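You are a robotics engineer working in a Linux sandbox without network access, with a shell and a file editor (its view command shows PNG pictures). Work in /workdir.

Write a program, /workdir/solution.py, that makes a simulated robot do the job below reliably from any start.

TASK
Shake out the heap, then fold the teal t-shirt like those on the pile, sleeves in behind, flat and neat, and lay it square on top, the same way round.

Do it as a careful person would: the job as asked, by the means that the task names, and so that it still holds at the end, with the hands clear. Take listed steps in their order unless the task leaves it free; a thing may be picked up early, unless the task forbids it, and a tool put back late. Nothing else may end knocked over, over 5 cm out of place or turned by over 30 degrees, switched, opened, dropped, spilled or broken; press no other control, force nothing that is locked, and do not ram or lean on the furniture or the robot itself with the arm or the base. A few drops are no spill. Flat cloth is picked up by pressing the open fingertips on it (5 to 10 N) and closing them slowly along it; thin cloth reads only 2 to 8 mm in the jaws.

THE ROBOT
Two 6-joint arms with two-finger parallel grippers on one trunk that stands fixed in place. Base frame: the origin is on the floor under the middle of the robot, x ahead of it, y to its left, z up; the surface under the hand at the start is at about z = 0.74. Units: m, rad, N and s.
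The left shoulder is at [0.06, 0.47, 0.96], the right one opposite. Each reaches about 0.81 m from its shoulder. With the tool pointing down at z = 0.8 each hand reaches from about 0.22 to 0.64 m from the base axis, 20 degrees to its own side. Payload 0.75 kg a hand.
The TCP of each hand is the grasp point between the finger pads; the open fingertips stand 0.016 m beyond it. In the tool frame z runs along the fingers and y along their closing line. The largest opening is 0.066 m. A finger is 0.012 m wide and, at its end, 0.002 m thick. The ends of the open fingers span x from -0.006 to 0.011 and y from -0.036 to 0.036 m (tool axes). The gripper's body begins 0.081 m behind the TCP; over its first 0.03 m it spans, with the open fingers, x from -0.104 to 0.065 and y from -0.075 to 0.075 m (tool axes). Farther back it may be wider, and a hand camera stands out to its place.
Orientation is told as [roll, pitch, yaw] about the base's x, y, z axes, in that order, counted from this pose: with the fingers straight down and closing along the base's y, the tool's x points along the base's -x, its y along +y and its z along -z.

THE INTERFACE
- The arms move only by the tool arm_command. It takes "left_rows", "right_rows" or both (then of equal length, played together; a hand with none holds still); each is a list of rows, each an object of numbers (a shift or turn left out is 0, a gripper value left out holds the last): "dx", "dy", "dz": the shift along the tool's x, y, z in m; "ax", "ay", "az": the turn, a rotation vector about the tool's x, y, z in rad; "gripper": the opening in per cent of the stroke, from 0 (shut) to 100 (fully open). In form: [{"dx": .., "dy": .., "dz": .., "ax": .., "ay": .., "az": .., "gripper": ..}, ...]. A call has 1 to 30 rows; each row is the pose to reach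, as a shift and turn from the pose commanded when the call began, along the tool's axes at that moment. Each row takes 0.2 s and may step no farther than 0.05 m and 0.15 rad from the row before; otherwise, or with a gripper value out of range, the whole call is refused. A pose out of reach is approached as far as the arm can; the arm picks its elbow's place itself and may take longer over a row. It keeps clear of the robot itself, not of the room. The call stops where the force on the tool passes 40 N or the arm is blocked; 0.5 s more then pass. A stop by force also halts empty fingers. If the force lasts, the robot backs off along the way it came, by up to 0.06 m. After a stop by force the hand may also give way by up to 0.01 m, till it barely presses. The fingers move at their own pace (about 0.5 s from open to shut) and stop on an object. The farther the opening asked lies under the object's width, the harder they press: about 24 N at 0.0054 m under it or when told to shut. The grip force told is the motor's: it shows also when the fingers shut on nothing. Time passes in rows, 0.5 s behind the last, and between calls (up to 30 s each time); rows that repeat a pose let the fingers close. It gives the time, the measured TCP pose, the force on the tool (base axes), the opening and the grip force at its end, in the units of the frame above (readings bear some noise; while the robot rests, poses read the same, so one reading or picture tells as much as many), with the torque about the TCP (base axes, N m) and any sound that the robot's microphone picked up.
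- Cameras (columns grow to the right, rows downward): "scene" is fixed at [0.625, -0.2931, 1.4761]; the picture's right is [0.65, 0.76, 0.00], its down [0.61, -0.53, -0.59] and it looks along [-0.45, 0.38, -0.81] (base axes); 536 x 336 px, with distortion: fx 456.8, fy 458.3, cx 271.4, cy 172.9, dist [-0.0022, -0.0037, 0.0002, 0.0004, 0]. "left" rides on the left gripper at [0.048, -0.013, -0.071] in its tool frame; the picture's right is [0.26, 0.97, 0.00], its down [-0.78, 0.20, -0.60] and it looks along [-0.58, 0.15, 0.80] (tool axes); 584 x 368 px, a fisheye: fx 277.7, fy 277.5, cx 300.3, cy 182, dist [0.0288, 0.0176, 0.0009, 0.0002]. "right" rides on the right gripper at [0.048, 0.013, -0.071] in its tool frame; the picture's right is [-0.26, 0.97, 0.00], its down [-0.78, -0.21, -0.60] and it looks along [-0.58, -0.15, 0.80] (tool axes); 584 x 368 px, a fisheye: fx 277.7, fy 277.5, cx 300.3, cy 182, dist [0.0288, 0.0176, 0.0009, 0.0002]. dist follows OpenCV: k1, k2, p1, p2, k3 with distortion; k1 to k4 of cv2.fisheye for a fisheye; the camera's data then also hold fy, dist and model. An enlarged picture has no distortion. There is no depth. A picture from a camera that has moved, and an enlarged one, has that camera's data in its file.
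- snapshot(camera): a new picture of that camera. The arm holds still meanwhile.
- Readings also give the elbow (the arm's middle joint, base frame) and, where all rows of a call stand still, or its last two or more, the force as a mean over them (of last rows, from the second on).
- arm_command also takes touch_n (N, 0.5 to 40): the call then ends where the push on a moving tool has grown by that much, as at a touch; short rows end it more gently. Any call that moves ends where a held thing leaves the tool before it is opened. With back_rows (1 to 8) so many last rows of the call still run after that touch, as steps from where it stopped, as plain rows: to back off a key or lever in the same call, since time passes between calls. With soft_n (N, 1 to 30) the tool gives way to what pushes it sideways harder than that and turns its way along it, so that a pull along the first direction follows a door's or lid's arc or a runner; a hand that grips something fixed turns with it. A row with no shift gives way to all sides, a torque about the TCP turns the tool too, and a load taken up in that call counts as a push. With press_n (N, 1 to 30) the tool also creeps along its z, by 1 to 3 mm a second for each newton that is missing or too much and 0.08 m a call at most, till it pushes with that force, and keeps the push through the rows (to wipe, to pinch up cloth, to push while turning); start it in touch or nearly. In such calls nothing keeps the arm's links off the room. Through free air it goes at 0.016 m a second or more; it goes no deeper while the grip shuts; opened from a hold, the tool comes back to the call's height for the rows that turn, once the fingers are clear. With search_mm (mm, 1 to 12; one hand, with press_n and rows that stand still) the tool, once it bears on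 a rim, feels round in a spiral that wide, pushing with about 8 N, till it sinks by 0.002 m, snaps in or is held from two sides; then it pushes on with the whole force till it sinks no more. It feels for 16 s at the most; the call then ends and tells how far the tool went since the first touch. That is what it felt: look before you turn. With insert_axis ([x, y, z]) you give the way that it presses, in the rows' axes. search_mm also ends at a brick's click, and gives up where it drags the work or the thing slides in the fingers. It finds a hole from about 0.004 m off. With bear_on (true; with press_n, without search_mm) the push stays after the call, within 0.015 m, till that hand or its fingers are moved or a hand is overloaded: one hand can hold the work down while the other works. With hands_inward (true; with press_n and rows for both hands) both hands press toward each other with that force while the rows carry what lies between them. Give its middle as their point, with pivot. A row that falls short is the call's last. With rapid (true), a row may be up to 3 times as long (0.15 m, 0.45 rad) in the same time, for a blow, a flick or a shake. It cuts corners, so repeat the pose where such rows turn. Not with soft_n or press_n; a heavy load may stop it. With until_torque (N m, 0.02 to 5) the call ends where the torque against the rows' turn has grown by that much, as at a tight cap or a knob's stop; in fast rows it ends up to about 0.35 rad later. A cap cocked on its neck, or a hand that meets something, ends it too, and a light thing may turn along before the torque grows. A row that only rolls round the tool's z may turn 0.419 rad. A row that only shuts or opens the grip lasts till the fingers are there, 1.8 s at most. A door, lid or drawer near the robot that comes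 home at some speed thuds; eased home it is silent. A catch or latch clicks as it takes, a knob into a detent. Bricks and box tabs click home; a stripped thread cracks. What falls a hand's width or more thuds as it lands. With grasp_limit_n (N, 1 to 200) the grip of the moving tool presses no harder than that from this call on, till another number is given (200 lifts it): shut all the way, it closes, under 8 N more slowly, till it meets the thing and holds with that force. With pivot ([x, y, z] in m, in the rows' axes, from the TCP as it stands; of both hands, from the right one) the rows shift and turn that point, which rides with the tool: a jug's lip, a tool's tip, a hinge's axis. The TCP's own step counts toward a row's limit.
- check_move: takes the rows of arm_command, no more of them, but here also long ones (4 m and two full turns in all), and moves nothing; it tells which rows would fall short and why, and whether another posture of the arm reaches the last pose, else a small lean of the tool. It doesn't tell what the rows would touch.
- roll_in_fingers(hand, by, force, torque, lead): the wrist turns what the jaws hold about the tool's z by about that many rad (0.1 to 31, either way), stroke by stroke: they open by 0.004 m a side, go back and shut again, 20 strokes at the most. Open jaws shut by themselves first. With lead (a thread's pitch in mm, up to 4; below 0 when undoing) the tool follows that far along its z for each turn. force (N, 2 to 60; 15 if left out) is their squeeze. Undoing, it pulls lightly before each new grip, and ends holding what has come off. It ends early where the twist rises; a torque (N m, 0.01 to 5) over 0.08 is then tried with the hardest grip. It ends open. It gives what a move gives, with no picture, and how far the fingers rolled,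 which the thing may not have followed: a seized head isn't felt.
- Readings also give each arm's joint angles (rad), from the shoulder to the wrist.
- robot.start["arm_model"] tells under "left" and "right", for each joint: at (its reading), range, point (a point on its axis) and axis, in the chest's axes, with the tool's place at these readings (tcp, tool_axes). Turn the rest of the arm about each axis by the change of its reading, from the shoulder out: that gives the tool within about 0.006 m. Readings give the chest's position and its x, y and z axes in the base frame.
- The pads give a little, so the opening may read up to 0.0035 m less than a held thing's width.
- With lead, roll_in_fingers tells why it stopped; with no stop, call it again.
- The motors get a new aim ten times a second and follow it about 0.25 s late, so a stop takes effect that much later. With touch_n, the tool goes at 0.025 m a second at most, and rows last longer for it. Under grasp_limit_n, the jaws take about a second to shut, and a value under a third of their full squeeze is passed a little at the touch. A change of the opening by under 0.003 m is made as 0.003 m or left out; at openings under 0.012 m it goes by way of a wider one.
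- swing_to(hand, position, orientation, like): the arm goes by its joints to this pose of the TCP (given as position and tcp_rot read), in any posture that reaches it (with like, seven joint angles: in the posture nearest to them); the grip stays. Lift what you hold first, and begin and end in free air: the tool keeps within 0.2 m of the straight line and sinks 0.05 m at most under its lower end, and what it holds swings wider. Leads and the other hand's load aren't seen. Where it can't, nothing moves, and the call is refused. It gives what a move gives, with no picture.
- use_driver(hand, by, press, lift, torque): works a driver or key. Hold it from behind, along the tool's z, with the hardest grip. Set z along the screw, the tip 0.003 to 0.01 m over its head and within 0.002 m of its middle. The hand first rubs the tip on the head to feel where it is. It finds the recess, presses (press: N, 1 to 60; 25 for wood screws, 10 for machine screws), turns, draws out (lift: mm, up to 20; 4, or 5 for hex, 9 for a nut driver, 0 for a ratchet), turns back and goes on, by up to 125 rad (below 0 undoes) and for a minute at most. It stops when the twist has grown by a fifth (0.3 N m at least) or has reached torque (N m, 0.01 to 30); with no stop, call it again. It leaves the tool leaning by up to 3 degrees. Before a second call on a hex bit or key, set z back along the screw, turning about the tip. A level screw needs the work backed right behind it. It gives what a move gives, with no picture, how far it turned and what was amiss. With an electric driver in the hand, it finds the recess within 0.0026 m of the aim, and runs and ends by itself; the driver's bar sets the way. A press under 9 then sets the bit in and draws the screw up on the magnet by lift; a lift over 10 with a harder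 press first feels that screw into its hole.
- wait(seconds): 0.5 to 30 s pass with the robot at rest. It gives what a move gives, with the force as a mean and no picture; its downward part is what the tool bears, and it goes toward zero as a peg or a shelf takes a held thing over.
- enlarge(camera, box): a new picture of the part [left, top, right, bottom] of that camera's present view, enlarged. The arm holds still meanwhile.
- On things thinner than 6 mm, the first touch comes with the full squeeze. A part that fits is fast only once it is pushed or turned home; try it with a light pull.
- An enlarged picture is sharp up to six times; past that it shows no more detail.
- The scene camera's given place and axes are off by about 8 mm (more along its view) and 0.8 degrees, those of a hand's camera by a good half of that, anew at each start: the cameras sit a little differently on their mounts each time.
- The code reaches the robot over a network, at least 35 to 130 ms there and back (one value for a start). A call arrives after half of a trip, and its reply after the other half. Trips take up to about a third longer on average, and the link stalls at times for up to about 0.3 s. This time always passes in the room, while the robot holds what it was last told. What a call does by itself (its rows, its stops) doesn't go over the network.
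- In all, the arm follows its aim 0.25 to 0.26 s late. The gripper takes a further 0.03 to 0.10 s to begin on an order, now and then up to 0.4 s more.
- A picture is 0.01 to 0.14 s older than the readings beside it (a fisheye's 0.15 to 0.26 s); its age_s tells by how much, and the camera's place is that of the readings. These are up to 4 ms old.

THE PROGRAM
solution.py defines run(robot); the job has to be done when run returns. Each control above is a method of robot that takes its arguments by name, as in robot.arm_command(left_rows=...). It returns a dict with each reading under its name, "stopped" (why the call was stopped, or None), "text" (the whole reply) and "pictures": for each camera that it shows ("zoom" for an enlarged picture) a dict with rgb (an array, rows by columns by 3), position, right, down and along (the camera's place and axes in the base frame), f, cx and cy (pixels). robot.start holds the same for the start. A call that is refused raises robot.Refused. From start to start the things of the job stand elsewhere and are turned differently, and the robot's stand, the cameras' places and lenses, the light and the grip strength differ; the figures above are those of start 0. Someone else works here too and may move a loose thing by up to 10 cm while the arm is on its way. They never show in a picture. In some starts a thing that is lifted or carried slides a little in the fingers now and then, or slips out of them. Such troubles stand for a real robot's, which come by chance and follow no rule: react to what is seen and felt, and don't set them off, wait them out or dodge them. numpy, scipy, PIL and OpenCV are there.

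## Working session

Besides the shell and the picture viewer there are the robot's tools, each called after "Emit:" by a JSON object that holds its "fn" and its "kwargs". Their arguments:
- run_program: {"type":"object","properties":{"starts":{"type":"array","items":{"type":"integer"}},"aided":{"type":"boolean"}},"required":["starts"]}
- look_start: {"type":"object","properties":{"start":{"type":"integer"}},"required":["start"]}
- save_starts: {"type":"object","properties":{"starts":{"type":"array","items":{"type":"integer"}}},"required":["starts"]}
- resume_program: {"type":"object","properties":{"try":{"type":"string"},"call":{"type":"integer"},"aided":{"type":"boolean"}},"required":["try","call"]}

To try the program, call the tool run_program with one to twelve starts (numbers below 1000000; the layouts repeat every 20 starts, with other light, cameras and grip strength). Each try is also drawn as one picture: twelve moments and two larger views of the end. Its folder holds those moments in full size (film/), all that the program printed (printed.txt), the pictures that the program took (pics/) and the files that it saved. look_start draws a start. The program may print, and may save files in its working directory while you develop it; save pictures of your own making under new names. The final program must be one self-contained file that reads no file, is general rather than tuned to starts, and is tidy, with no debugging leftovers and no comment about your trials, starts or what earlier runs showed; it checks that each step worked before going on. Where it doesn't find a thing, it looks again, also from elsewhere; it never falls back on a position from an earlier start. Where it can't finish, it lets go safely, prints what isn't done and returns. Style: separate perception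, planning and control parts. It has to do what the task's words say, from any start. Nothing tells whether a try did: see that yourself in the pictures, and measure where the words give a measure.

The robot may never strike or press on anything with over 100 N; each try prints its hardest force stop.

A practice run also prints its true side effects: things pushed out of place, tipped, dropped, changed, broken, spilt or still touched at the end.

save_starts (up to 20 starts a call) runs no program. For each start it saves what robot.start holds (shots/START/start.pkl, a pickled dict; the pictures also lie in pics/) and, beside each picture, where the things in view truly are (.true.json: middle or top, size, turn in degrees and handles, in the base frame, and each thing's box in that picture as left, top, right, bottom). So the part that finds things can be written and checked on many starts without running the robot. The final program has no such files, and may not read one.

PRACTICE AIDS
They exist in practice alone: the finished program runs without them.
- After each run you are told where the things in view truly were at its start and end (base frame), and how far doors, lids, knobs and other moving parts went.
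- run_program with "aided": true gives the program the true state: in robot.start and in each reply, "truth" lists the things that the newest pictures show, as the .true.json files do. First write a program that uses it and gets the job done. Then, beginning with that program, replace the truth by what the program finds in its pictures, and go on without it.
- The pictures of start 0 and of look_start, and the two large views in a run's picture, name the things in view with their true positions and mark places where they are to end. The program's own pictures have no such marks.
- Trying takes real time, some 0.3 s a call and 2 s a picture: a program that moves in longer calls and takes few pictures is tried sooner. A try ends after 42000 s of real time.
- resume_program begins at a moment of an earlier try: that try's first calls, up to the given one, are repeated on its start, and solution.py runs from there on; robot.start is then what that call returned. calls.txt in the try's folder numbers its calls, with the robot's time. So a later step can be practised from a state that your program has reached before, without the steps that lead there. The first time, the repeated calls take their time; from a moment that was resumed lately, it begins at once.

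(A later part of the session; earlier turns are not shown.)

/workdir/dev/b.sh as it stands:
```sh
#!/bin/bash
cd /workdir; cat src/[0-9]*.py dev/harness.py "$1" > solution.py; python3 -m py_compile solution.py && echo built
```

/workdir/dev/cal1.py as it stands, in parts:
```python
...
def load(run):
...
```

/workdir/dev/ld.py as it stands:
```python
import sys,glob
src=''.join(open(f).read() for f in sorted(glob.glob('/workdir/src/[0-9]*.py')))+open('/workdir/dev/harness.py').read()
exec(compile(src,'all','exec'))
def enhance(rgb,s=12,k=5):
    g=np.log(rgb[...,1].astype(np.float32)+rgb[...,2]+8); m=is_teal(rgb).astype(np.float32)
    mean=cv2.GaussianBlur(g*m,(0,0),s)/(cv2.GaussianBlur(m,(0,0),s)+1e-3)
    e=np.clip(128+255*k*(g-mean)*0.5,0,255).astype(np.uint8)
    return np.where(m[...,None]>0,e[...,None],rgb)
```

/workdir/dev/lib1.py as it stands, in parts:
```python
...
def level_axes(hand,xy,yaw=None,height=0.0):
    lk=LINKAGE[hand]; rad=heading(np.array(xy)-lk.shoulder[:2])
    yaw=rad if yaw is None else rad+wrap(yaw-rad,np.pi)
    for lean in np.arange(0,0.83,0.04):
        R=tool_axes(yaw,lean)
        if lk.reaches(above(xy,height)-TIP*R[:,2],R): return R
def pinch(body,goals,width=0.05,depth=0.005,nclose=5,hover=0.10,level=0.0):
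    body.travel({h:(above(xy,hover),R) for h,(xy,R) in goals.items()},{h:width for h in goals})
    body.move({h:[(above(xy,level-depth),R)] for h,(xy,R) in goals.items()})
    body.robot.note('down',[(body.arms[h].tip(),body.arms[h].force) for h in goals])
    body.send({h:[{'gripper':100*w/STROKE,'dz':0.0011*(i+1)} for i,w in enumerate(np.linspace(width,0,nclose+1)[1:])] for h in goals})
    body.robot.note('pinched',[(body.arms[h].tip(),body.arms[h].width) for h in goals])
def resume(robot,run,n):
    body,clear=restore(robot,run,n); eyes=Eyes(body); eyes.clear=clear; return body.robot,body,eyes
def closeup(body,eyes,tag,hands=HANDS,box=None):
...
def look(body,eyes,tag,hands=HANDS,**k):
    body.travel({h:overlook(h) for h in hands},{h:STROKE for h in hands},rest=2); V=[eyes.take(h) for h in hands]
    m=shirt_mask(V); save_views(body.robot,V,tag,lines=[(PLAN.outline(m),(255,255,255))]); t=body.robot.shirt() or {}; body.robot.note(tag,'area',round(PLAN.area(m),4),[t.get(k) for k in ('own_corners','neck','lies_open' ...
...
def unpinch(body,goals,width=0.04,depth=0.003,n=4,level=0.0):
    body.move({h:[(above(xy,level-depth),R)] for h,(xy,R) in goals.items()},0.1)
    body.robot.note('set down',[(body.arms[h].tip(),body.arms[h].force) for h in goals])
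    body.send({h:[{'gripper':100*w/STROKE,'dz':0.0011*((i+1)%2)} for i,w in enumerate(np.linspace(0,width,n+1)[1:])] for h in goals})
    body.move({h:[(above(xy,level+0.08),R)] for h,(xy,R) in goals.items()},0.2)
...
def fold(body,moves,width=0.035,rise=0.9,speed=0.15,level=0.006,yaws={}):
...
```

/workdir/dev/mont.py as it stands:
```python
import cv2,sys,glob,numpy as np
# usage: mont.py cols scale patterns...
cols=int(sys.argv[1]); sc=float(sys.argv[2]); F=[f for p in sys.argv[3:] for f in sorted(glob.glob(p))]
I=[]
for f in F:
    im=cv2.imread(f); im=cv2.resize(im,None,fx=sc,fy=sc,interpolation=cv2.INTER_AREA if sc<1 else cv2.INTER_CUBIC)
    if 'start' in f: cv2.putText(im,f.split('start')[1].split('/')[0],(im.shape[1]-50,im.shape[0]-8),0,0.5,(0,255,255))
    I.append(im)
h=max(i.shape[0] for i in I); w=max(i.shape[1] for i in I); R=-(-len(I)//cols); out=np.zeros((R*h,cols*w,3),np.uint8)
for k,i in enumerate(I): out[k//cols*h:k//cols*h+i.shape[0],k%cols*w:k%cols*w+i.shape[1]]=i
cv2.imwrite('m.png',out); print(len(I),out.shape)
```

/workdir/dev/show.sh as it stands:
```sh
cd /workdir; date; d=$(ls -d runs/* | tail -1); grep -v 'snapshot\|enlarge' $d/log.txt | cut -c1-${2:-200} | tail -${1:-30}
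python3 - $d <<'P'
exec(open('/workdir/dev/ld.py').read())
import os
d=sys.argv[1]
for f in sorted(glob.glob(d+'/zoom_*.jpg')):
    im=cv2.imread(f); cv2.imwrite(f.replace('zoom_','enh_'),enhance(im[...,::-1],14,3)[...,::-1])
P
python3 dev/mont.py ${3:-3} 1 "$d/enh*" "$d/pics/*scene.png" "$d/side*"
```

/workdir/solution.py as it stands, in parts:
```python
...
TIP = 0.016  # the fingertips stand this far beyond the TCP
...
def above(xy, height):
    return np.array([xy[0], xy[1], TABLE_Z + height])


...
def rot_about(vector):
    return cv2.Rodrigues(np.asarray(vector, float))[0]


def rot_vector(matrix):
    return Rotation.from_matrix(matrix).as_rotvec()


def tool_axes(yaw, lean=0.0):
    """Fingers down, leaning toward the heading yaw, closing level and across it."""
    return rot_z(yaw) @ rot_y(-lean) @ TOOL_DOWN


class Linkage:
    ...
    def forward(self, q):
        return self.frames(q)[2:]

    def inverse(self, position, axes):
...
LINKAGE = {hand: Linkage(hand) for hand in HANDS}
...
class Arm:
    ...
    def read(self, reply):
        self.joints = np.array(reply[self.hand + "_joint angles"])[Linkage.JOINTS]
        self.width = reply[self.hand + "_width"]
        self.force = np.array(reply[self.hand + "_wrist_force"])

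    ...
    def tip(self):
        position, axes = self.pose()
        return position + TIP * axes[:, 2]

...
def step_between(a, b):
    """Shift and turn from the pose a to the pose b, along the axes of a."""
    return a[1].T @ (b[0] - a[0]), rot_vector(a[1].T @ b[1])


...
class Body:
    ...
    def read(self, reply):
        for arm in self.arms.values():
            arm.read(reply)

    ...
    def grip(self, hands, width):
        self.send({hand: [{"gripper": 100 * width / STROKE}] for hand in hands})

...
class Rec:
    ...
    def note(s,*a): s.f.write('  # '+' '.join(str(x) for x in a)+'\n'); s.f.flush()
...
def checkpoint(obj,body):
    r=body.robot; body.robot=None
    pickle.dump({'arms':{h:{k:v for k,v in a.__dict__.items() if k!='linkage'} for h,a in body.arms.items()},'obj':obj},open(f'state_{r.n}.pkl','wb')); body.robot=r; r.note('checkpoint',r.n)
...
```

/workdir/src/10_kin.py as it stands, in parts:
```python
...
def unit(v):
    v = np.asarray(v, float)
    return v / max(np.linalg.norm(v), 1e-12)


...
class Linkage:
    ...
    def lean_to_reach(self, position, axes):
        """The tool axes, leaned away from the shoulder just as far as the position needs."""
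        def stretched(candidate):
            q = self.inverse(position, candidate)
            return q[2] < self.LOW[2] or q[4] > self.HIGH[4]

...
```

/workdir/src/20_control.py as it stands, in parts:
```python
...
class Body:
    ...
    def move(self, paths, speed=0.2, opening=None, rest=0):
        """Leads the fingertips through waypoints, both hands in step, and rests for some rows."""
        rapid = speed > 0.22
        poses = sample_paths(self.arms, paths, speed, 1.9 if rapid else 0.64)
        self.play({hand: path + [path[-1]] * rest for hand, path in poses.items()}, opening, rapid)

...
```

View /workdir/m.png

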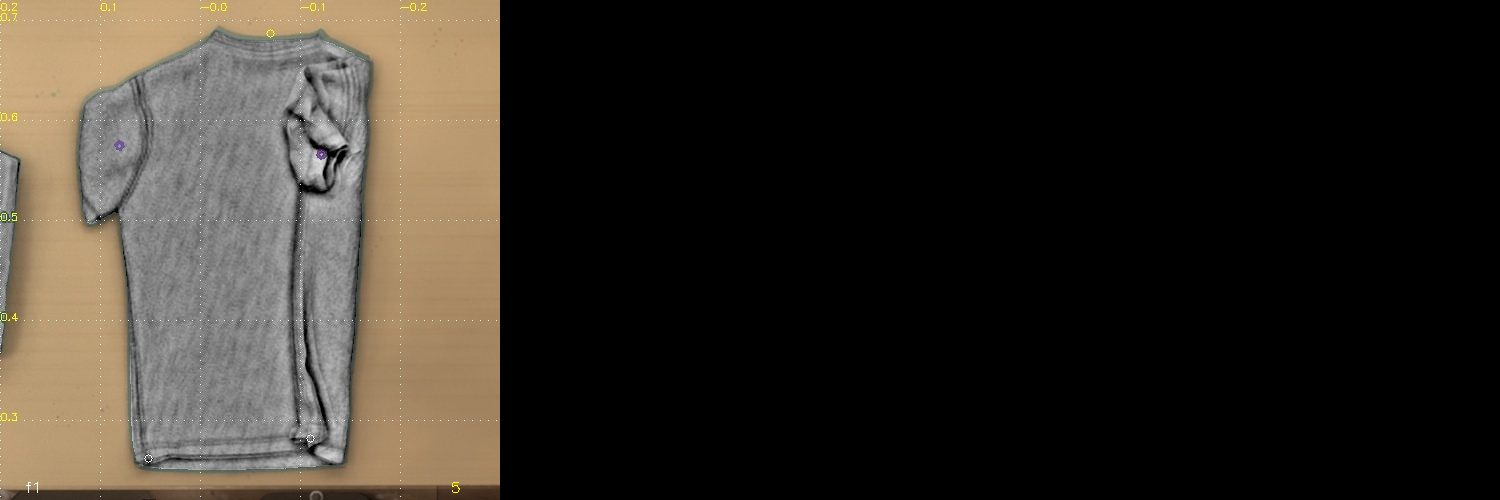

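```bash
cd /workdir; sed -i 's/np.arange(0,0.83,0.04)/np.arange(0,1.05,0.04)/' dev/lib1.py
cat dev/lib1.py > dev/e.py; cat >> dev/e.py <<'E'
def run(robot):
    r,body,eyes=resume(robot,'011_start5',152); B=(0.22,0.72,-0.3,0.2)
    fold(body,{'right':((0.275,0.055),(0.275,-0.015)),'left':((0.565,0.108),(0.565,-0.045))},yaws={'left':-0.85})
    V,m=look(body,eyes,'f2'); closeup(body,eyes,'f2',box=B); checkpoint(eyes.clear,body)
    for lean in (0.3,0.5,0.7,0.9):
      for yaw in (0.5,1.0,1.57):
        res=[]
        for sep in (0.16,0.13,0.10,0.07):
            rows={}
            for h,s in (('left',1),('right',-1)):
                R=tool_axes(-s*yaw,lean); p=above([0.3,-0.06+s*sep/2],0.05)-TIP*R[:,2]; a=body.arms[h]
                q=np.linspace(a.joints,LINKAGE[h].inverse(p,R),5)[1:]
                rows[h+'_rows']=[dict(zip(("dx","dy","dz","ax","ay","az"),map(float,np.concatenate(step_between(a.command,LINKAGE[h].forward(x)))))) for x in q]
            t=robot.check_move(**rows)['text']; res.append(t[:110])
        r.note(lean,yaw,res)
E
dev/b.sh dev/e.py; python3 - <<'E'
exec(open('/workdir/solution.py').read())
for h,p,y in (('left',[0.565,-0.045],-0.85),('left',[0.565,0.108],-0.85),('left',[0.66,0.0],None),('right',[0.66,-0.12],None),('left',[0.62,0.0],None)): R=level_axes(h,p,y); print(None if R is None else np.degrees(np.arccos(-R[2,2])))
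E
```

```text
built
43.54479242994256
9.167324722093179
None
32.0856365273261
52.71211715203574
```

Emit:
{"fn": "resume_program", "kwargs": {"try": "011_start5", "call": 152, "aided": true}}

```text
start 5: the program ran to its end; ended at 257 s after 62 calls; force stops 0; side effects: none; picture: runs/012_start5/film.png
truly, at the start (base frame, m): teal t-shirt middle [0.475, -0.086, 0.771], its own corners (two of the hem, then the upper outer ends) [[0.466, -0.126, 0.741], [0.447, -0.076, 0.742], [0.463, 0.034, 0.741], [0.531, -0.123, 0.741]], the middle of its top edge [0.475, -0.062, 0.783], 20% lying open; folded teal t-shirt middle [0.475, 0.277, 0.771], turned -94.0 degrees; folded teal t-shirt middle [0.485, 0.276, 0.75], turned -97.0 degrees
truly, at the end (base frame, m): teal t-shirt middle [0.481, -0.083, 0.75], its own corners (two of the hem, then the upper outer ends) [[0.278, -0.102, 0.762], [0.268, -0.014, 0.747], [0.581, -0.075, 0.752], [0.554, -0.12, 0.765]], the middle of its top edge [0.679, -0.071, 0.742], 42% lying open
```

```bash
cd /workdir; dev/show.sh 32 530
```

```text
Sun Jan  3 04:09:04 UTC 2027
153 arm_command t=240.6 real=1 rapid=True | l n=8 [0.5684, 0.1051, 0.8172] F=[1.4, -0.5, 1.0] w=0.0347 | r n=8 [0.2811, 0.054, 0.8158] F=[0.9, 1.4, 0.8] w=0.035 
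154 arm_command t=241.7 real=5  | l n=2 [0.5713, 0.1031, 0.7611] F=[-5.3, 4.3, 8.9] w=0.0347 | r n=2 [0.2812, 0.0556, 0.7579] F=[-1.6, -5.2, 11.1] w=0.035 
  # down [(array([0.28 , 0.054, 0.742]), array([-1.6, -5.2, 11.1])), (array([0.572, 0.105, 0.744]), array([-5.3,  4.3,  8.9]))]
155 arm_command t=243.8 real=21  | l n=5 [0.5708, 0.0973, 0.7609] F=[-7.0, 4.4, 12.1] w=0.0067 | r n=5 [0.282, 0.0586, 0.7577] F=[-2.5, -5.2, 13.7] w=0.0059 
  # pinched [(array([0.281, 0.057, 0.741]), 0.0059), (array([0.572, 0.098, 0.745]), 0.0067)]
156 arm_command t=245.8 real=19  | l n=7 [0.5606, -0.0398, 0.7854] F=[-1.5, 1.4, 1.4] w=0.0062 | r n=7 [0.2851, -0.0141, 0.7678] F=[2.6, 3.1, -0.9] w=0.0031 
157 arm_command t=246.8 real=9  | l n=2 [0.5656, -0.0484, 0.7666] F=[-1.6, 1.4, 6.8] w=0.0062 | r n=2 [0.2862, -0.0128, 0.7605] F=[0.3, -1.2, 12.3] w=0.0031 
  # set down [(array([ 0.286, -0.014,  0.744]), array([ 0.3, -1.2, 12.3])), (array([ 0.574, -0.053,  0.753]), array([-1.6,  1.4,  6.8]))]
158 arm_command t=248.2 real=12  | l n=4 [0.5693, -0.0457, 0.7653] F=[1.3, -0.9, 8.2] w=0.035 | r n=4 [0.2837, -0.0105, 0.7601] F=[-1.6, 0.0, 10.8] w=0.035 
159 arm_command t=249.4 real=8  | l n=3 [0.5632, -0.0417, 0.8299] F=[3.5, -3.8, -1.9] w=0.035 | r n=3 [0.2825, -0.0172, 0.8316] F=[-0.8, 0.5, -1.7] w=0.0353 
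160 arm_command t=251.9 real=2 rapid=True | l n=10 [0.2939, 0.197, 1.4222] F=[-0.9, 0.5, -3.2] w=0.0661 | r n=10 [0.2569, -0.2066, 1.4064] F=[-0.6, 0.1, -3.2] w=0.0661 
  # f2 area 0.0605 [[[0.278, -0.102, 0.762], [0.268, -0.014, 0.747], [0.581, -0.075, 0.752], [0.554, -0.12, 0.765]], [0.679, -0.071, 0.742], 0.42, 0.787]
  # checkpoint 166
  # 0.3 0.5 ['every row is in reach', 'every row is in reach', 'every row is in reach', 'every row is in reach']
  # 0.3 1.0 ['every row is in reach', 'every row is in reach', 'every row is in reach', 'every row is in reach']
  # 0.3 1.57 ['every row is in reach', 'every row is in reach', 'every row is in reach', 'every row is in reach']
  # 0.5 0.5 ['every row is in reach', 'every row is in reach', 'every row is in reach', 'every row is in reach']
  # 0.5 1.0 ['every row is in reach', 'every row is in reach', 'every row is in reach', 'every row is in reach']
  # 0.5 1.57 ['every row is in reach', 'every row is in reach', 'every row is in reach', 'every row is in reach']
  # 0.7 0.5 ['every row is in reach', 'every row is in reach', 'every row is in reach', 'every row is in reach']
  # 0.7 1.0 ['every row is in reach', 'every row is in reach', 'right hand would fall short: row 4 (row 4: joint 4, 6 at its end (1 is at the shoulder); short by 0.006 m and ', 'right hand would fall short: row 4 (row 4: joint 6 at its end (1 is at the shoulder); short by 0.18 m and 0.80']
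  # 0.7 1.57 ['every row is in reach', 'every row is in reach', 'every row is in reach', 'every row is in reach']
  # 0.9 0.5 ['every row is in reach', 'every row is in reach', 'every row is in reach', 'every row is in reach']
  # 0.9 1.0 ['right hand would fall short: row 4 (row 4: joint 6 at its end (1 is at the shoulder); short by 0.007 m and 0.0', 'right hand would fall short: row 4 (row 4: joint 6 at its end (1 is at the shoulder); short by 0.008 m and 0.0', 'right hand would fall short: row 4 (row 4: joint 4, 6 at its end (1 is at the shoulder); short by 0.011 m and ', 'right hand would fall short: row 4 (row 4: joint 6 at its end (1 is at the shoulder); short by 0.218 m and 0.9']
  # 0.9 1.57 ['every row is in reach', 'every row is in reach', 'every row is in reach', 'every row is in reach']
1 (500, 1500, 3)
```

View /workdir/m.png

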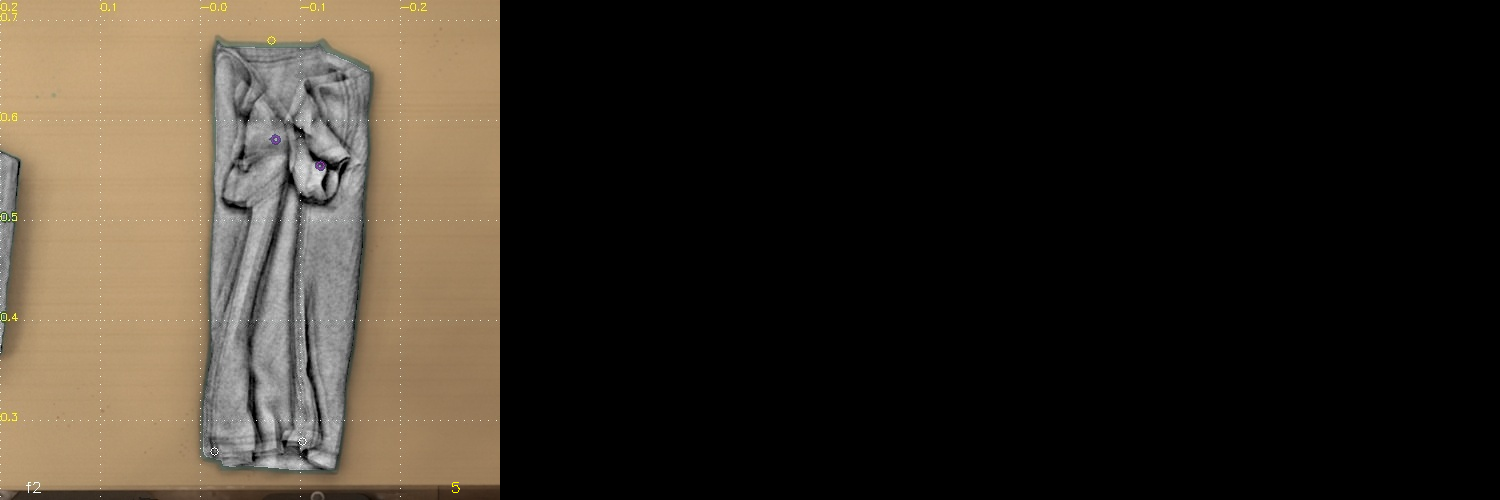

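```bash
cd /workdir; cat >> dev/lib1.py <<'E'
def foldunder(body,pts,out,yaws={},H=0.14,extra=0.015,width=0.035,taut=0.012,speed=0.15,tag='u'):
    out=np.array(out); G={h:(np.array(a),level_axes(h,a,yaws.get(h))) for h,a in pts.items()}
    pinch(body,G,width,hover=0.06)
    mid=np.mean([g[0] for g in G.values()],0); base={h:G[h][0]+unit(G[h][0]-mid)*taut/2 for h in G}
    body.move({h:[(above(base[h]-out*0.01,0.03),G[h][1]),(above(base[h]-out*H,H),G[h][1])] for h in G},speed,rest=1)
    body.robot.snapshot(camera='scene')
    body.move({h:[(above(base[h]-out*(H-0.04),H-0.03),G[h][1]),(above(base[h]-out*0.02,0.04),G[h][1]),(above(base[h]+out*extra,0.018),G[h][1])] for h in G},speed)
    unpinch(body,{h:(base[h]+out*extra,level_axes(h,base[h]+out*extra,yaws.get(h))) for h in G},width,level=0.004)
E
cat dev/lib1.py > dev/e.py; cat >> dev/e.py <<'E'
def run(robot):
    r,body,eyes=resume(robot,'010_start5',138); B=(0.22,0.72,-0.3,0.2)
    foldunder(body,{'left':(0.266,-0.156),'right':(0.645,-0.152)},(0,-1),{'left':-1.45})
    V,m=look(body,eyes,'u1'); closeup(body,eyes,'u1',box=B); checkpoint(eyes.clear,body)
E
dev/b.sh dev/e.py
```

```text
built
```

Emit:
{"fn": "resume_program", "kwargs": {"try": "010_start5", "call": 138, "aided": true}}

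```text
start 5: the program ran to its end; ended at 241 s after 16 calls; force stops 0; side effects: none; picture: runs/013_start5/film.png
truly, at the start (base frame, m): teal t-shirt middle [0.475, -0.086, 0.771], its own corners (two of the hem, then the upper outer ends) [[0.466, -0.126, 0.741], [0.447, -0.076, 0.742], [0.463, 0.034, 0.741], [0.531, -0.123, 0.741]], the middle of its top edge [0.475, -0.062, 0.783], 20% lying open; folded teal t-shirt middle [0.475, 0.277, 0.771], turned -94.0 degrees; folded teal t-shirt middle [0.485, 0.276, 0.75], turned -97.0 degrees
truly, at the end (base frame, m): teal t-shirt middle [0.499, -0.071, 0.747], its own corners (two of the hem, then the upper outer ends) [[0.288, -0.144, 0.744], [0.275, 0.037, 0.754], [0.586, 0.076, 0.741], [0.625, -0.093, 0.743]], the middle of its top edge [0.705, -0.094, 0.742], 71% lying open
```

```bash
cd /workdir; dev/show.sh 32 230
```

```text
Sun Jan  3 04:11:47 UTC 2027
139 arm_command t=226.9 real=1 rapid=True | l n=9 [0.2632, -0.1541, 0.8208] F=[-0.2, 0.8, 1.6] w=0.035 | r n=9 [0.6433, -0.1603, 0.8215] F=[-1.6, -1.4, 1.4] w=0.035 
140 arm_command t=227.8 real=2  | l n=2 [0.2653, -0.1566, 0.7623] F=[-2.0, 4.2, 5.6] w=0.035 | r n=2 [0.6454, -0.1589, 0.7605] F=[-4.3, -1.6, 2.5] w=0.035 
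  # down [(array([ 0.266, -0.159,  0.746]), array([-2. ,  4.2,  5.6])), (array([ 0.65 , -0.159,  0.745]), array([-4.3, -1.6,  2.5]))]
141 arm_command t=229.6 real=13  | l n=5 [0.271, -0.159, 0.7623] F=[-1.8, 5.7, 9.0] w=0.0056 | r n=5 [0.6492, -0.1561, 0.7603] F=[-7.4, -2.7, 6.9] w=0.0025 
  # pinched [(array([ 0.273, -0.161,  0.746]), 0.0056), (array([ 0.654, -0.156,  0.744]), 0.0025)]
142 arm_command t=231.8 real=14  | l n=8 [0.2655, -0.0143, 0.8914] F=[1.7, -3.1, -1.8] w=0.0017 | r n=8 [0.6427, -0.0186, 0.8867] F=[3.9, 2.1, -1.7] w=0.0025 
144 arm_command t=233.9 real=10  | l n=7 [0.2644, -0.168, 0.7735] F=[-1.6, 5.7, 1.1] w=0.0017 | r n=7 [0.6521, -0.1739, 0.7712] F=[6.0, 3.1, -0.6] w=0.0025 
145 arm_command t=234.8 real=6  | l n=1 [0.2647, -0.1718, 0.7636] F=[1.9, -4.6, 3.0] w=0.0017 | r n=1 [0.6546, -0.1738, 0.762] F=[-0.6, -1.0, 2.2] w=0.0025 
  # set down [(array([ 0.267, -0.175,  0.747]), array([ 1.9, -4.6,  3. ])), (array([ 0.659, -0.174,  0.746]), array([-0.6, -1. ,  2.2]))]
146 arm_command t=236.2 real=11  | l n=4 [0.2634, -0.1714, 0.7636] F=[0.2, -1.9, -0.3] w=0.035 | r n=4 [0.654, -0.1739, 0.7607] F=[-4.5, -3.0, 3.7] w=0.0347 
147 arm_command t=237.3 real=7  | l n=3 [0.2626, -0.1687, 0.834] F=[1.2, -2.2, -1.4] w=0.035 | r n=3 [0.6515, -0.1752, 0.8356] F=[0.2, -1.1, -1.7] w=0.035 
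148 arm_command t=240.1 real=2 rapid=True | l n=10 [0.2923, 0.199, 1.4257] F=[1.9, -0.7, 2.3] w=0.0661 | r n=10 [0.2625, -0.2075, 1.4112] F=[-1.1, -1.2, -3.4] w=0.0658 
  # u1 area 0.1035 [[[0.288, -0.144, 0.744], [0.275, 0.037, 0.754], [0.586, 0.076, 0.741], [0.625, -0.093, 0.743]], [0.705, -0.094, 0.742], 0.71, 0.77]
  # checkpoint 154
2 (500, 1608, 3)
```

View /workdir/m.png

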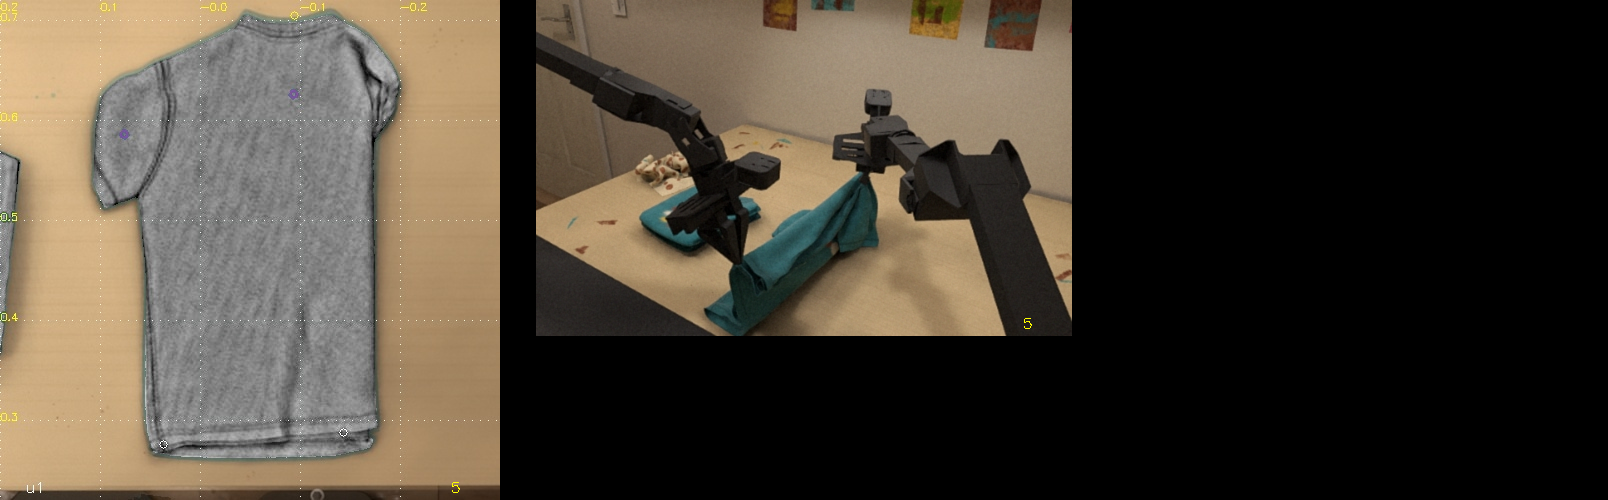

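```bash
cd /workdir; cat >> dev/lib1.py <<'E'
def fold2(body,moves,axes,width=0.04,rise=1.15,speed=0.15,end=0.012):
    G={h:(np.array(a),axes[h][0]) for h,(a,b) in moves.items()}
    pinch(body,G,width,hover=0.06); P={}
    for h,(a,b) in moves.items():
        a,b=np.array(a),np.array(b); rad=np.linalg.norm(b-a)/2; R0,R1=axes[h]; tv=rot_vector(R0.T@R1)
        P[h]=[(above(a+(b-a)*s,end*s+rise*rad*z),R0@rot_about(tv*s)) for s,z in ((0.03,0.35),(0.2,0.8),(0.5,1.0),(0.8,0.65),(1,0))]
    body.move(P,speed,rest=1); body.robot.note('held',[(body.arms[h].tip(),body.arms[h].width) for h in moves])
    body.grip(moves,0.025); body.move({h:[(above(b,0.08),None)] for h,(a,b) in moves.items()})
E
cat dev/lib1.py > dev/e.py; cat >> dev/e.py <<'E'
def run(robot):
    r,body,eyes=resume(robot,'011_start5',152); B=(0.22,0.72,-0.3,0.2)
    R=tool_axes(0.0)
    fold2(body,{'right':((0.283,0.06),(0.283,-0.025)),'left':((0.565,0.112),(0.565,-0.05))},{'right':(level_axes('right',(0.283,0.06),0.0),rot_about([0.5,0,0])@R),'left':(level_axes('left',(0.565,0.112),0.0),R)})
    V,m=look(body,eyes,'f2'); closeup(body,eyes,'f2',box=B); checkpoint(eyes.clear,body)
E
dev/b.sh dev/e.py;  python3 - <<'E'
exec(open('/workdir/solution.py').read())
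for h,p,y in (('right',[0.283,0.06],0),('left',[0.565,0.112],0)): R=level_axes(h,p,y); print(None if R is None else np.degrees(np.arccos(-R[2,2])))
print((rot_about([0.5,0,0])@tool_axes(0))[:,2])
E
```

```text
built
0.0
9.167324722093179
[ 0.     0.479 -0.878]
```

Emit:
{"fn": "resume_program", "kwargs": {"try": "011_start5", "call": 152, "aided": true}}

```text
start 5: the program crashed; ended at 246 s after 4 calls; force stops 0; side effects: paint tee is still touched; picture: runs/014_start5/film.png
truly, at the start (base frame, m): teal t-shirt middle [0.475, -0.086, 0.771], its own corners (two of the hem, then the upper outer ends) [[0.466, -0.126, 0.741], [0.447, -0.076, 0.742], [0.463, 0.034, 0.741], [0.531, -0.123, 0.741]], the middle of its top edge [0.475, -0.062, 0.783], 20% lying open; folded teal t-shirt middle [0.475, 0.277, 0.771], turned -94.0 degrees; folded teal t-shirt middle [0.485, 0.276, 0.75], turned -97.0 degrees
truly, at the end (base frame, m): teal t-shirt middle [0.485, -0.07, 0.749], its own corners (two of the hem, then the upper outer ends) [[0.278, -0.097, 0.762], [0.268, -0.039, 0.763], [0.581, -0.033, 0.757], [0.56, -0.113, 0.765]], the middle of its top edge [0.683, -0.063, 0.742], 48% lying open; folded teal t-shirt middle [0.475, 0.277, 0.771], turned -94.0 degrees; folded teal t-shirt middle [0.485, 0.276, 0.75], turned -97.0 degrees
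Traceback (most recent call last):
  File "solution.py", line 728, in run
    fold2(body,{'right':((0.283,0.06),(0.283,-0.025)),'left':((0.565,0.112),(0.565,-0.05))},{'right':(level_axes('right',(0.283,0.06),0.0),rot_about([0.5,0,0])@R),'left':(level_axes('left',(0.565,0.112),0.0),R)})
    ~~~~~^^^^^^^^^^^^^^^^^^^^^^^^^^^^^^^^^^^^^^^^^^^^^^^^^^^^^^^^^^^^^^^^^^^^^^^^^^^^^^^^^^^^^^^^^^^^^^^^^^^^^^^^^^^^^^^^^^^^^^^^^^^^^^^^^^^^^^^^^^^^^^^^^^^^^^^^^^^^^^^^^^^^^^^^^^^^^^^^^^^^^^^^^^^^^^^^^^^^^^^^^^^
  File "solution.py", line 723, in fold2
    body.move(P,speed,rest=1); body.robot.note('held',[(body.arms[h].tip(),body.arms[h].width) for h in moves])
    ~~~~~~~~~^^^^^^^^^^^^^^^^
  File "solution.py", line 498, in move
    self.play({hand: path + [path[-1]] * rest for hand, path in poses.items()}, opening, rapid)
    ~~~~~~~~~^^^^^^^^^^^^^^^^^^^^^^^^^^^^^^^^^^^^^^^^^^^^^^^^^^^^^^^^^^^^^^^^^^^^^^^^^^^^^^^^^^
  File "solution.py", line 492, in play
    raise Trouble("an arm was stopped on its way")
<run_path>.Trouble: an arm was stopped on its way
```

```bash
cd /workdir; dev/show.sh 32 230 1
```

```text
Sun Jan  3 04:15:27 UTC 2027
153 arm_command t=240.7 real=2 rapid=True | l n=8 [0.566, 0.1074, 0.8142] F=[-2.5, 2.5, 1.2] w=0.0398 | r n=8 [0.2891, 0.0591, 0.816] F=[0.9, 0.6, 1.7] w=0.04 
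154 arm_command t=241.6 real=4  | l n=2 [0.5703, 0.1044, 0.7615] F=[-4.2, 2.2, 7.6] w=0.0395 | r n=2 [0.2894, 0.0611, 0.7577] F=[-1.4, -2.1, 9.8] w=0.0403 
  # down [(array([0.288, 0.06 , 0.741]), array([-1.4, -2.1,  9.8])), (array([0.572, 0.107, 0.745]), array([-4.2,  2.2,  7.6]))]
155 arm_command t=243.2 real=22  | l n=5 [0.5717, 0.0997, 0.7612] F=[-5.7, 2.5, 11.4] w=0.0034 | r n=5 [0.2919, 0.0632, 0.7577] F=[-2.9, -6.5, 14.0] w=0.0056 
  # pinched [(array([0.291, 0.062, 0.741]), 0.0056), (array([0.573, 0.103, 0.744]), 0.0034)]
156 arm_command t=245.7 real=26  | l n=10 [0.5636, -0.0444, 0.7724] F=[0.5, 0.4, 0.7] w=0.0031 | r n=10 [0.2856, -0.0329, 0.7579] F=[0.7, 0.0, 1.4] w=0.0028 left hand out of reach, approached as far as the arm can: row 9 (row 9: jTraceback (most recent call last):
  File "/workdir/dev/mont.py", line 9, in <module>
    h=max(i.shape[0] for i in I); w=max(i.shape[1] for i in I); R=-(-len(I)//cols); out=np.zeros((R*h,cols*w,3),np.uint8)
ValueError: max() iterable argument is empty
```

View /workdir/m.png

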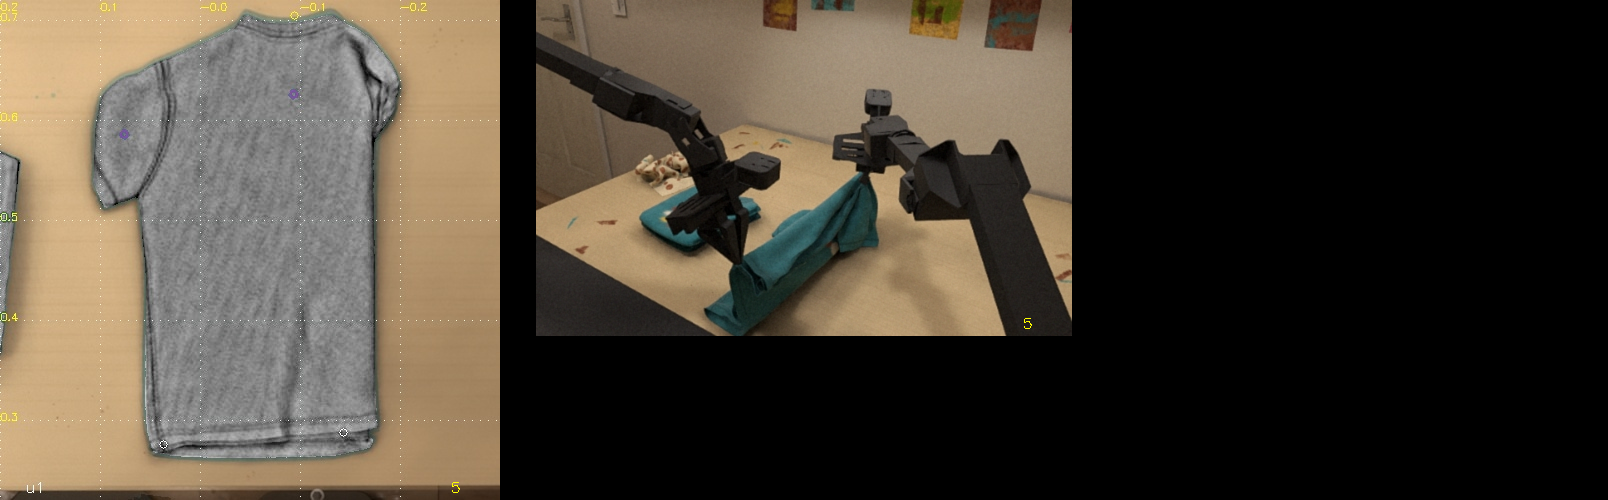

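```bash
cd /workdir; tail -1 runs/014_start5/log.txt; python3 - <<'E'
import pickle,numpy as np
f=open('runs/014_start5/log.pkl','rb')
while True:
    try: n,name,k,o=pickle.load(f)
    except EOFError: break
    print(n,o['left_joint angles'],o['right_joint angles'])
s=pickle.load(open('shots/0/start.pkl','rb')); 
for j in s['arm_model']['left']['joints'] if 'joints' in s['arm_model']['left'] else s['arm_model']['left']: print(j)
E
```

```text
156 arm_command t=245.7 real=26  | l n=10 [0.5636, -0.0444, 0.7724] F=[0.5, 0.4, 0.7] w=0.0031 | r n=10 [0.2856, -0.0329, 0.7579] F=[0.7, 0.0, 1.4] w=0.0028 left hand out of reach, approached as far as the arm can: row 9 (row 9: joint 2 at its end (1 is at the shoulder); short by 0.008 m and 0.017 rad)
153 [0.656, 1.114, 0.0, 0.55, -0.112, 1.339, 0.674] [1.182, 0.967, 0.0, 0.826, -0.056, 1.335, 1.236]
154 [0.656, 1.196, 0.0, 0.565, -0.115, 1.222, 0.677] [1.182, 1.059, 0.0, 0.843, -0.056, 1.22, 1.234]
155 [0.661, 1.213, 0.0, 0.534, -0.119, 1.225, 0.686] [1.18, 1.066, 0.0, 0.829, -0.058, 1.218, 1.227]
156 [0.799, 1.229, 0.0, 0.609, -0.024, 0.611, 0.808] [0.998, 0.62, 0.0, 1.852, 0.801, 0.337, 0.281]
at
range
point
axis
slides
tcp
tool_axes
```

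```bash
cd /workdir; python3 - <<'E'
import pickle,numpy as np
s=pickle.load(open('shots/0/start.pkl','rb')); print(s['arm_model']['left']['range'])
exec(open('/workdir/solution.py').read())
lk=LINKAGE['left']
# best lean per distance at the table
for d in np.arange(0.56,0.80,0.02):
    out=[]
    for lean in np.arange(0,1.4,0.02):
        R=tool_axes(0,lean); q=lk.inverse(above([0.06+d,0.47],-0.005)-TIP*R[:,2],R)
        qq=q
        if q[2]>0.45 and q[1]<1.215 and q[4]>0.05: out.append(lean)
    print(round(d,2),np.round(out[:1]+out[-1:],2))
E
```

```text
[[-3.05433, 3.05433], [-1.81514, 1.22173], [0.0, 0.0], [0.03491, 3.10669], [-3.05433, 3.05433], [-1.8326, 2.19911], [-3.05433, 3.05433]]
0.56 [0.   1.38]
0.58 [0.   1.38]
0.6 [0.02 1.38]
0.62 [0.12 1.38]
0.64 [0.22 1.38]
0.66 [0.32 1.38]
0.68 [0.42 1.38]
0.7 [0.56 1.38]
0.72 [0.7  1.28]
0.74 []
0.76 []
0.78 []
```

```bash
cd /workdir; python3 - <<'E'
s=open('src/10_kin.py').read()
s=s.replace("return q[2] < self.LOW[2] or q[4] > self.HIGH[4]","return q[2] < self.LOW[2] or q[1] > self.HIGH[1] or q[4] > self.HIGH[4]")
open('src/10_kin.py','w').write(s)
exec(open('dev/ld.py').read())
import pickle,json
lk=LINKAGE['left']
for d in (0.6,0.65,0.7,0.72,0.73,0.74,0.75):
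  for h in (0,0.03,0.1):
    p=above([0.06+d,0.47],h); R=tool_axes(0); R=lk.lean_to_reach(p-TIP*R[:,2],R); R=lk.lean_to_reach(p-TIP*R[:,2],R); print(d,h,round(np.arccos(-R[2,2]),2),lk.inverse(p-TIP*R[:,2],R)[[1,2,4]],end=' | ')
  print()
for s in range(20):
    T=[t for f in glob.glob(f'shots/{s}/pics/*.true.json') for t in json.load(open(f))]
    T=[t for t in T if 'folded' in t.get('name','')]
    if s==0: print(T[:1])
E
```

```text
0.6 0 0.03 [1.175 0.612 1.321] | 0.6 0.03 0.01 [1.177 0.508 1.448] | 0.6 0.1 0.04 [1.055 0.517 1.526] | 
0.65 0 0.3 [1.147 0.701 0.995] | 0.65 0.03 0.27 [1.143 0.602 1.131] | 0.65 0.1 0.29 [1.032 0.592 1.225] | 
0.7 0 0.63 [1.135 0.839 0.539] | 0.7 0.03 0.56 [1.124 0.728 0.726] | 0.7 0.1 0.55 [1.04  0.652 0.898] | 
0.72 0 0.85 [1.139 0.95  0.204] | 0.72 0.03 0.72 [1.124 0.798 0.502] | 0.72 0.1 0.67 [1.053 0.675 0.748] | 
0.73 0 1.28 [1.225 1.089 0.45 ] | 0.73 0.03 0.82 [1.126 0.847 0.352] | 0.73 0.1 0.73 [1.062 0.685 0.668] | 
0.74 0 1.28 [1.259 1.013 0.411] | 0.74 0.03 0.97 [1.133 0.928 0.108] | 0.74 0.1 0.79 [1.073 0.696 0.58 ] | 
0.75 0 1.29 [1.297 0.929 0.369] | 0.75 0.03 1.32 [1.225 0.998 0.404] | 0.75 0.1 0.86 [1.088 0.704 0.488] | Traceback (most recent call last):
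  File "<stdin>", line 13, in <module>
AttributeError: 'str' object has no attribute 'get'
```

```bash
cd /workdir; python3 - <<'E'
import json,glob,numpy as np
f=glob.glob('shots/0/pics/*.true.json')[0]; d=json.load(open(f)); print(str(d)[:900])
E
grep -n "TIP" src/*.py dev/lib1.py dev/harness.py
```

```text
{'time_s': 0.0, 'things': [{'name': 'teal t-shirt', 'centre': [0.455, -0.054, 0.771], 'corners': [[0.348, -0.027, 0.778], [0.462, -0.175, 0.753], [0.583, -0.085, 0.744], [0.456, 0.035, 0.746]], 'top_z': 0.837, 'own_corners': [[0.464, -0.014, 0.741], [0.483, -0.064, 0.742], [0.467, -0.174, 0.741], [0.399, -0.017, 0.741]], 'lies_open': 0.2, 'neck': [0.455, -0.078, 0.783], 'box': [252, 225, 368, 346]}, {'name': 'folded teal t-shirt', 'centre': [0.411, 0.292, 0.771], 'size': [0.189, 0.229, 0.021], 'yaw': -75.0, 'tilt': 0, 'foot_top_z': [0.761, 0.782], 'box': [356, 107, 488, 213]}, {'name': 'folded teal t-shirt', 'centre': [0.421, 0.305, 0.75], 'size': [0.189, 0.229, 0.021], 'yaw': -78.0, 'tilt': 0, 'foot_top_z': [0.738, 0.762], 'box': [358, 162, 488, 218]}]}
src/10_kin.py:21:TIP = 0.016  # the fingertips stand this far beyond the TCP
src/20_control.py:35:        return position + TIP * axes[:, 2]
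src/20_control.py:69:        tip = position + TIP * axes[:, 2]
src/20_control.py:77:                leaned = LINKAGE[hand].lean_to_reach(point - TIP * wanted[:, 2], wanted)
src/20_control.py:78:                leaned = LINKAGE[hand].lean_to_reach(point - TIP * leaned[:, 2], leaned)
src/20_control.py:79:                fine[hand].append((point - TIP * leaned[:, 2], leaned))
src/20_control.py:155:            axes = linkage.lean_to_reach(tip - TIP * axes[:, 2], axes)
src/20_control.py:156:            ends = linkage.inverse(*start), linkage.inverse(tip - TIP * axes[:, 2], axes)
src/30_look.py:42:    return position + TIP * axes[:, 2], axes
dev/lib1.py:7:        if lk.reaches(above(xy,height)-TIP*R[:,2],R): return R
```

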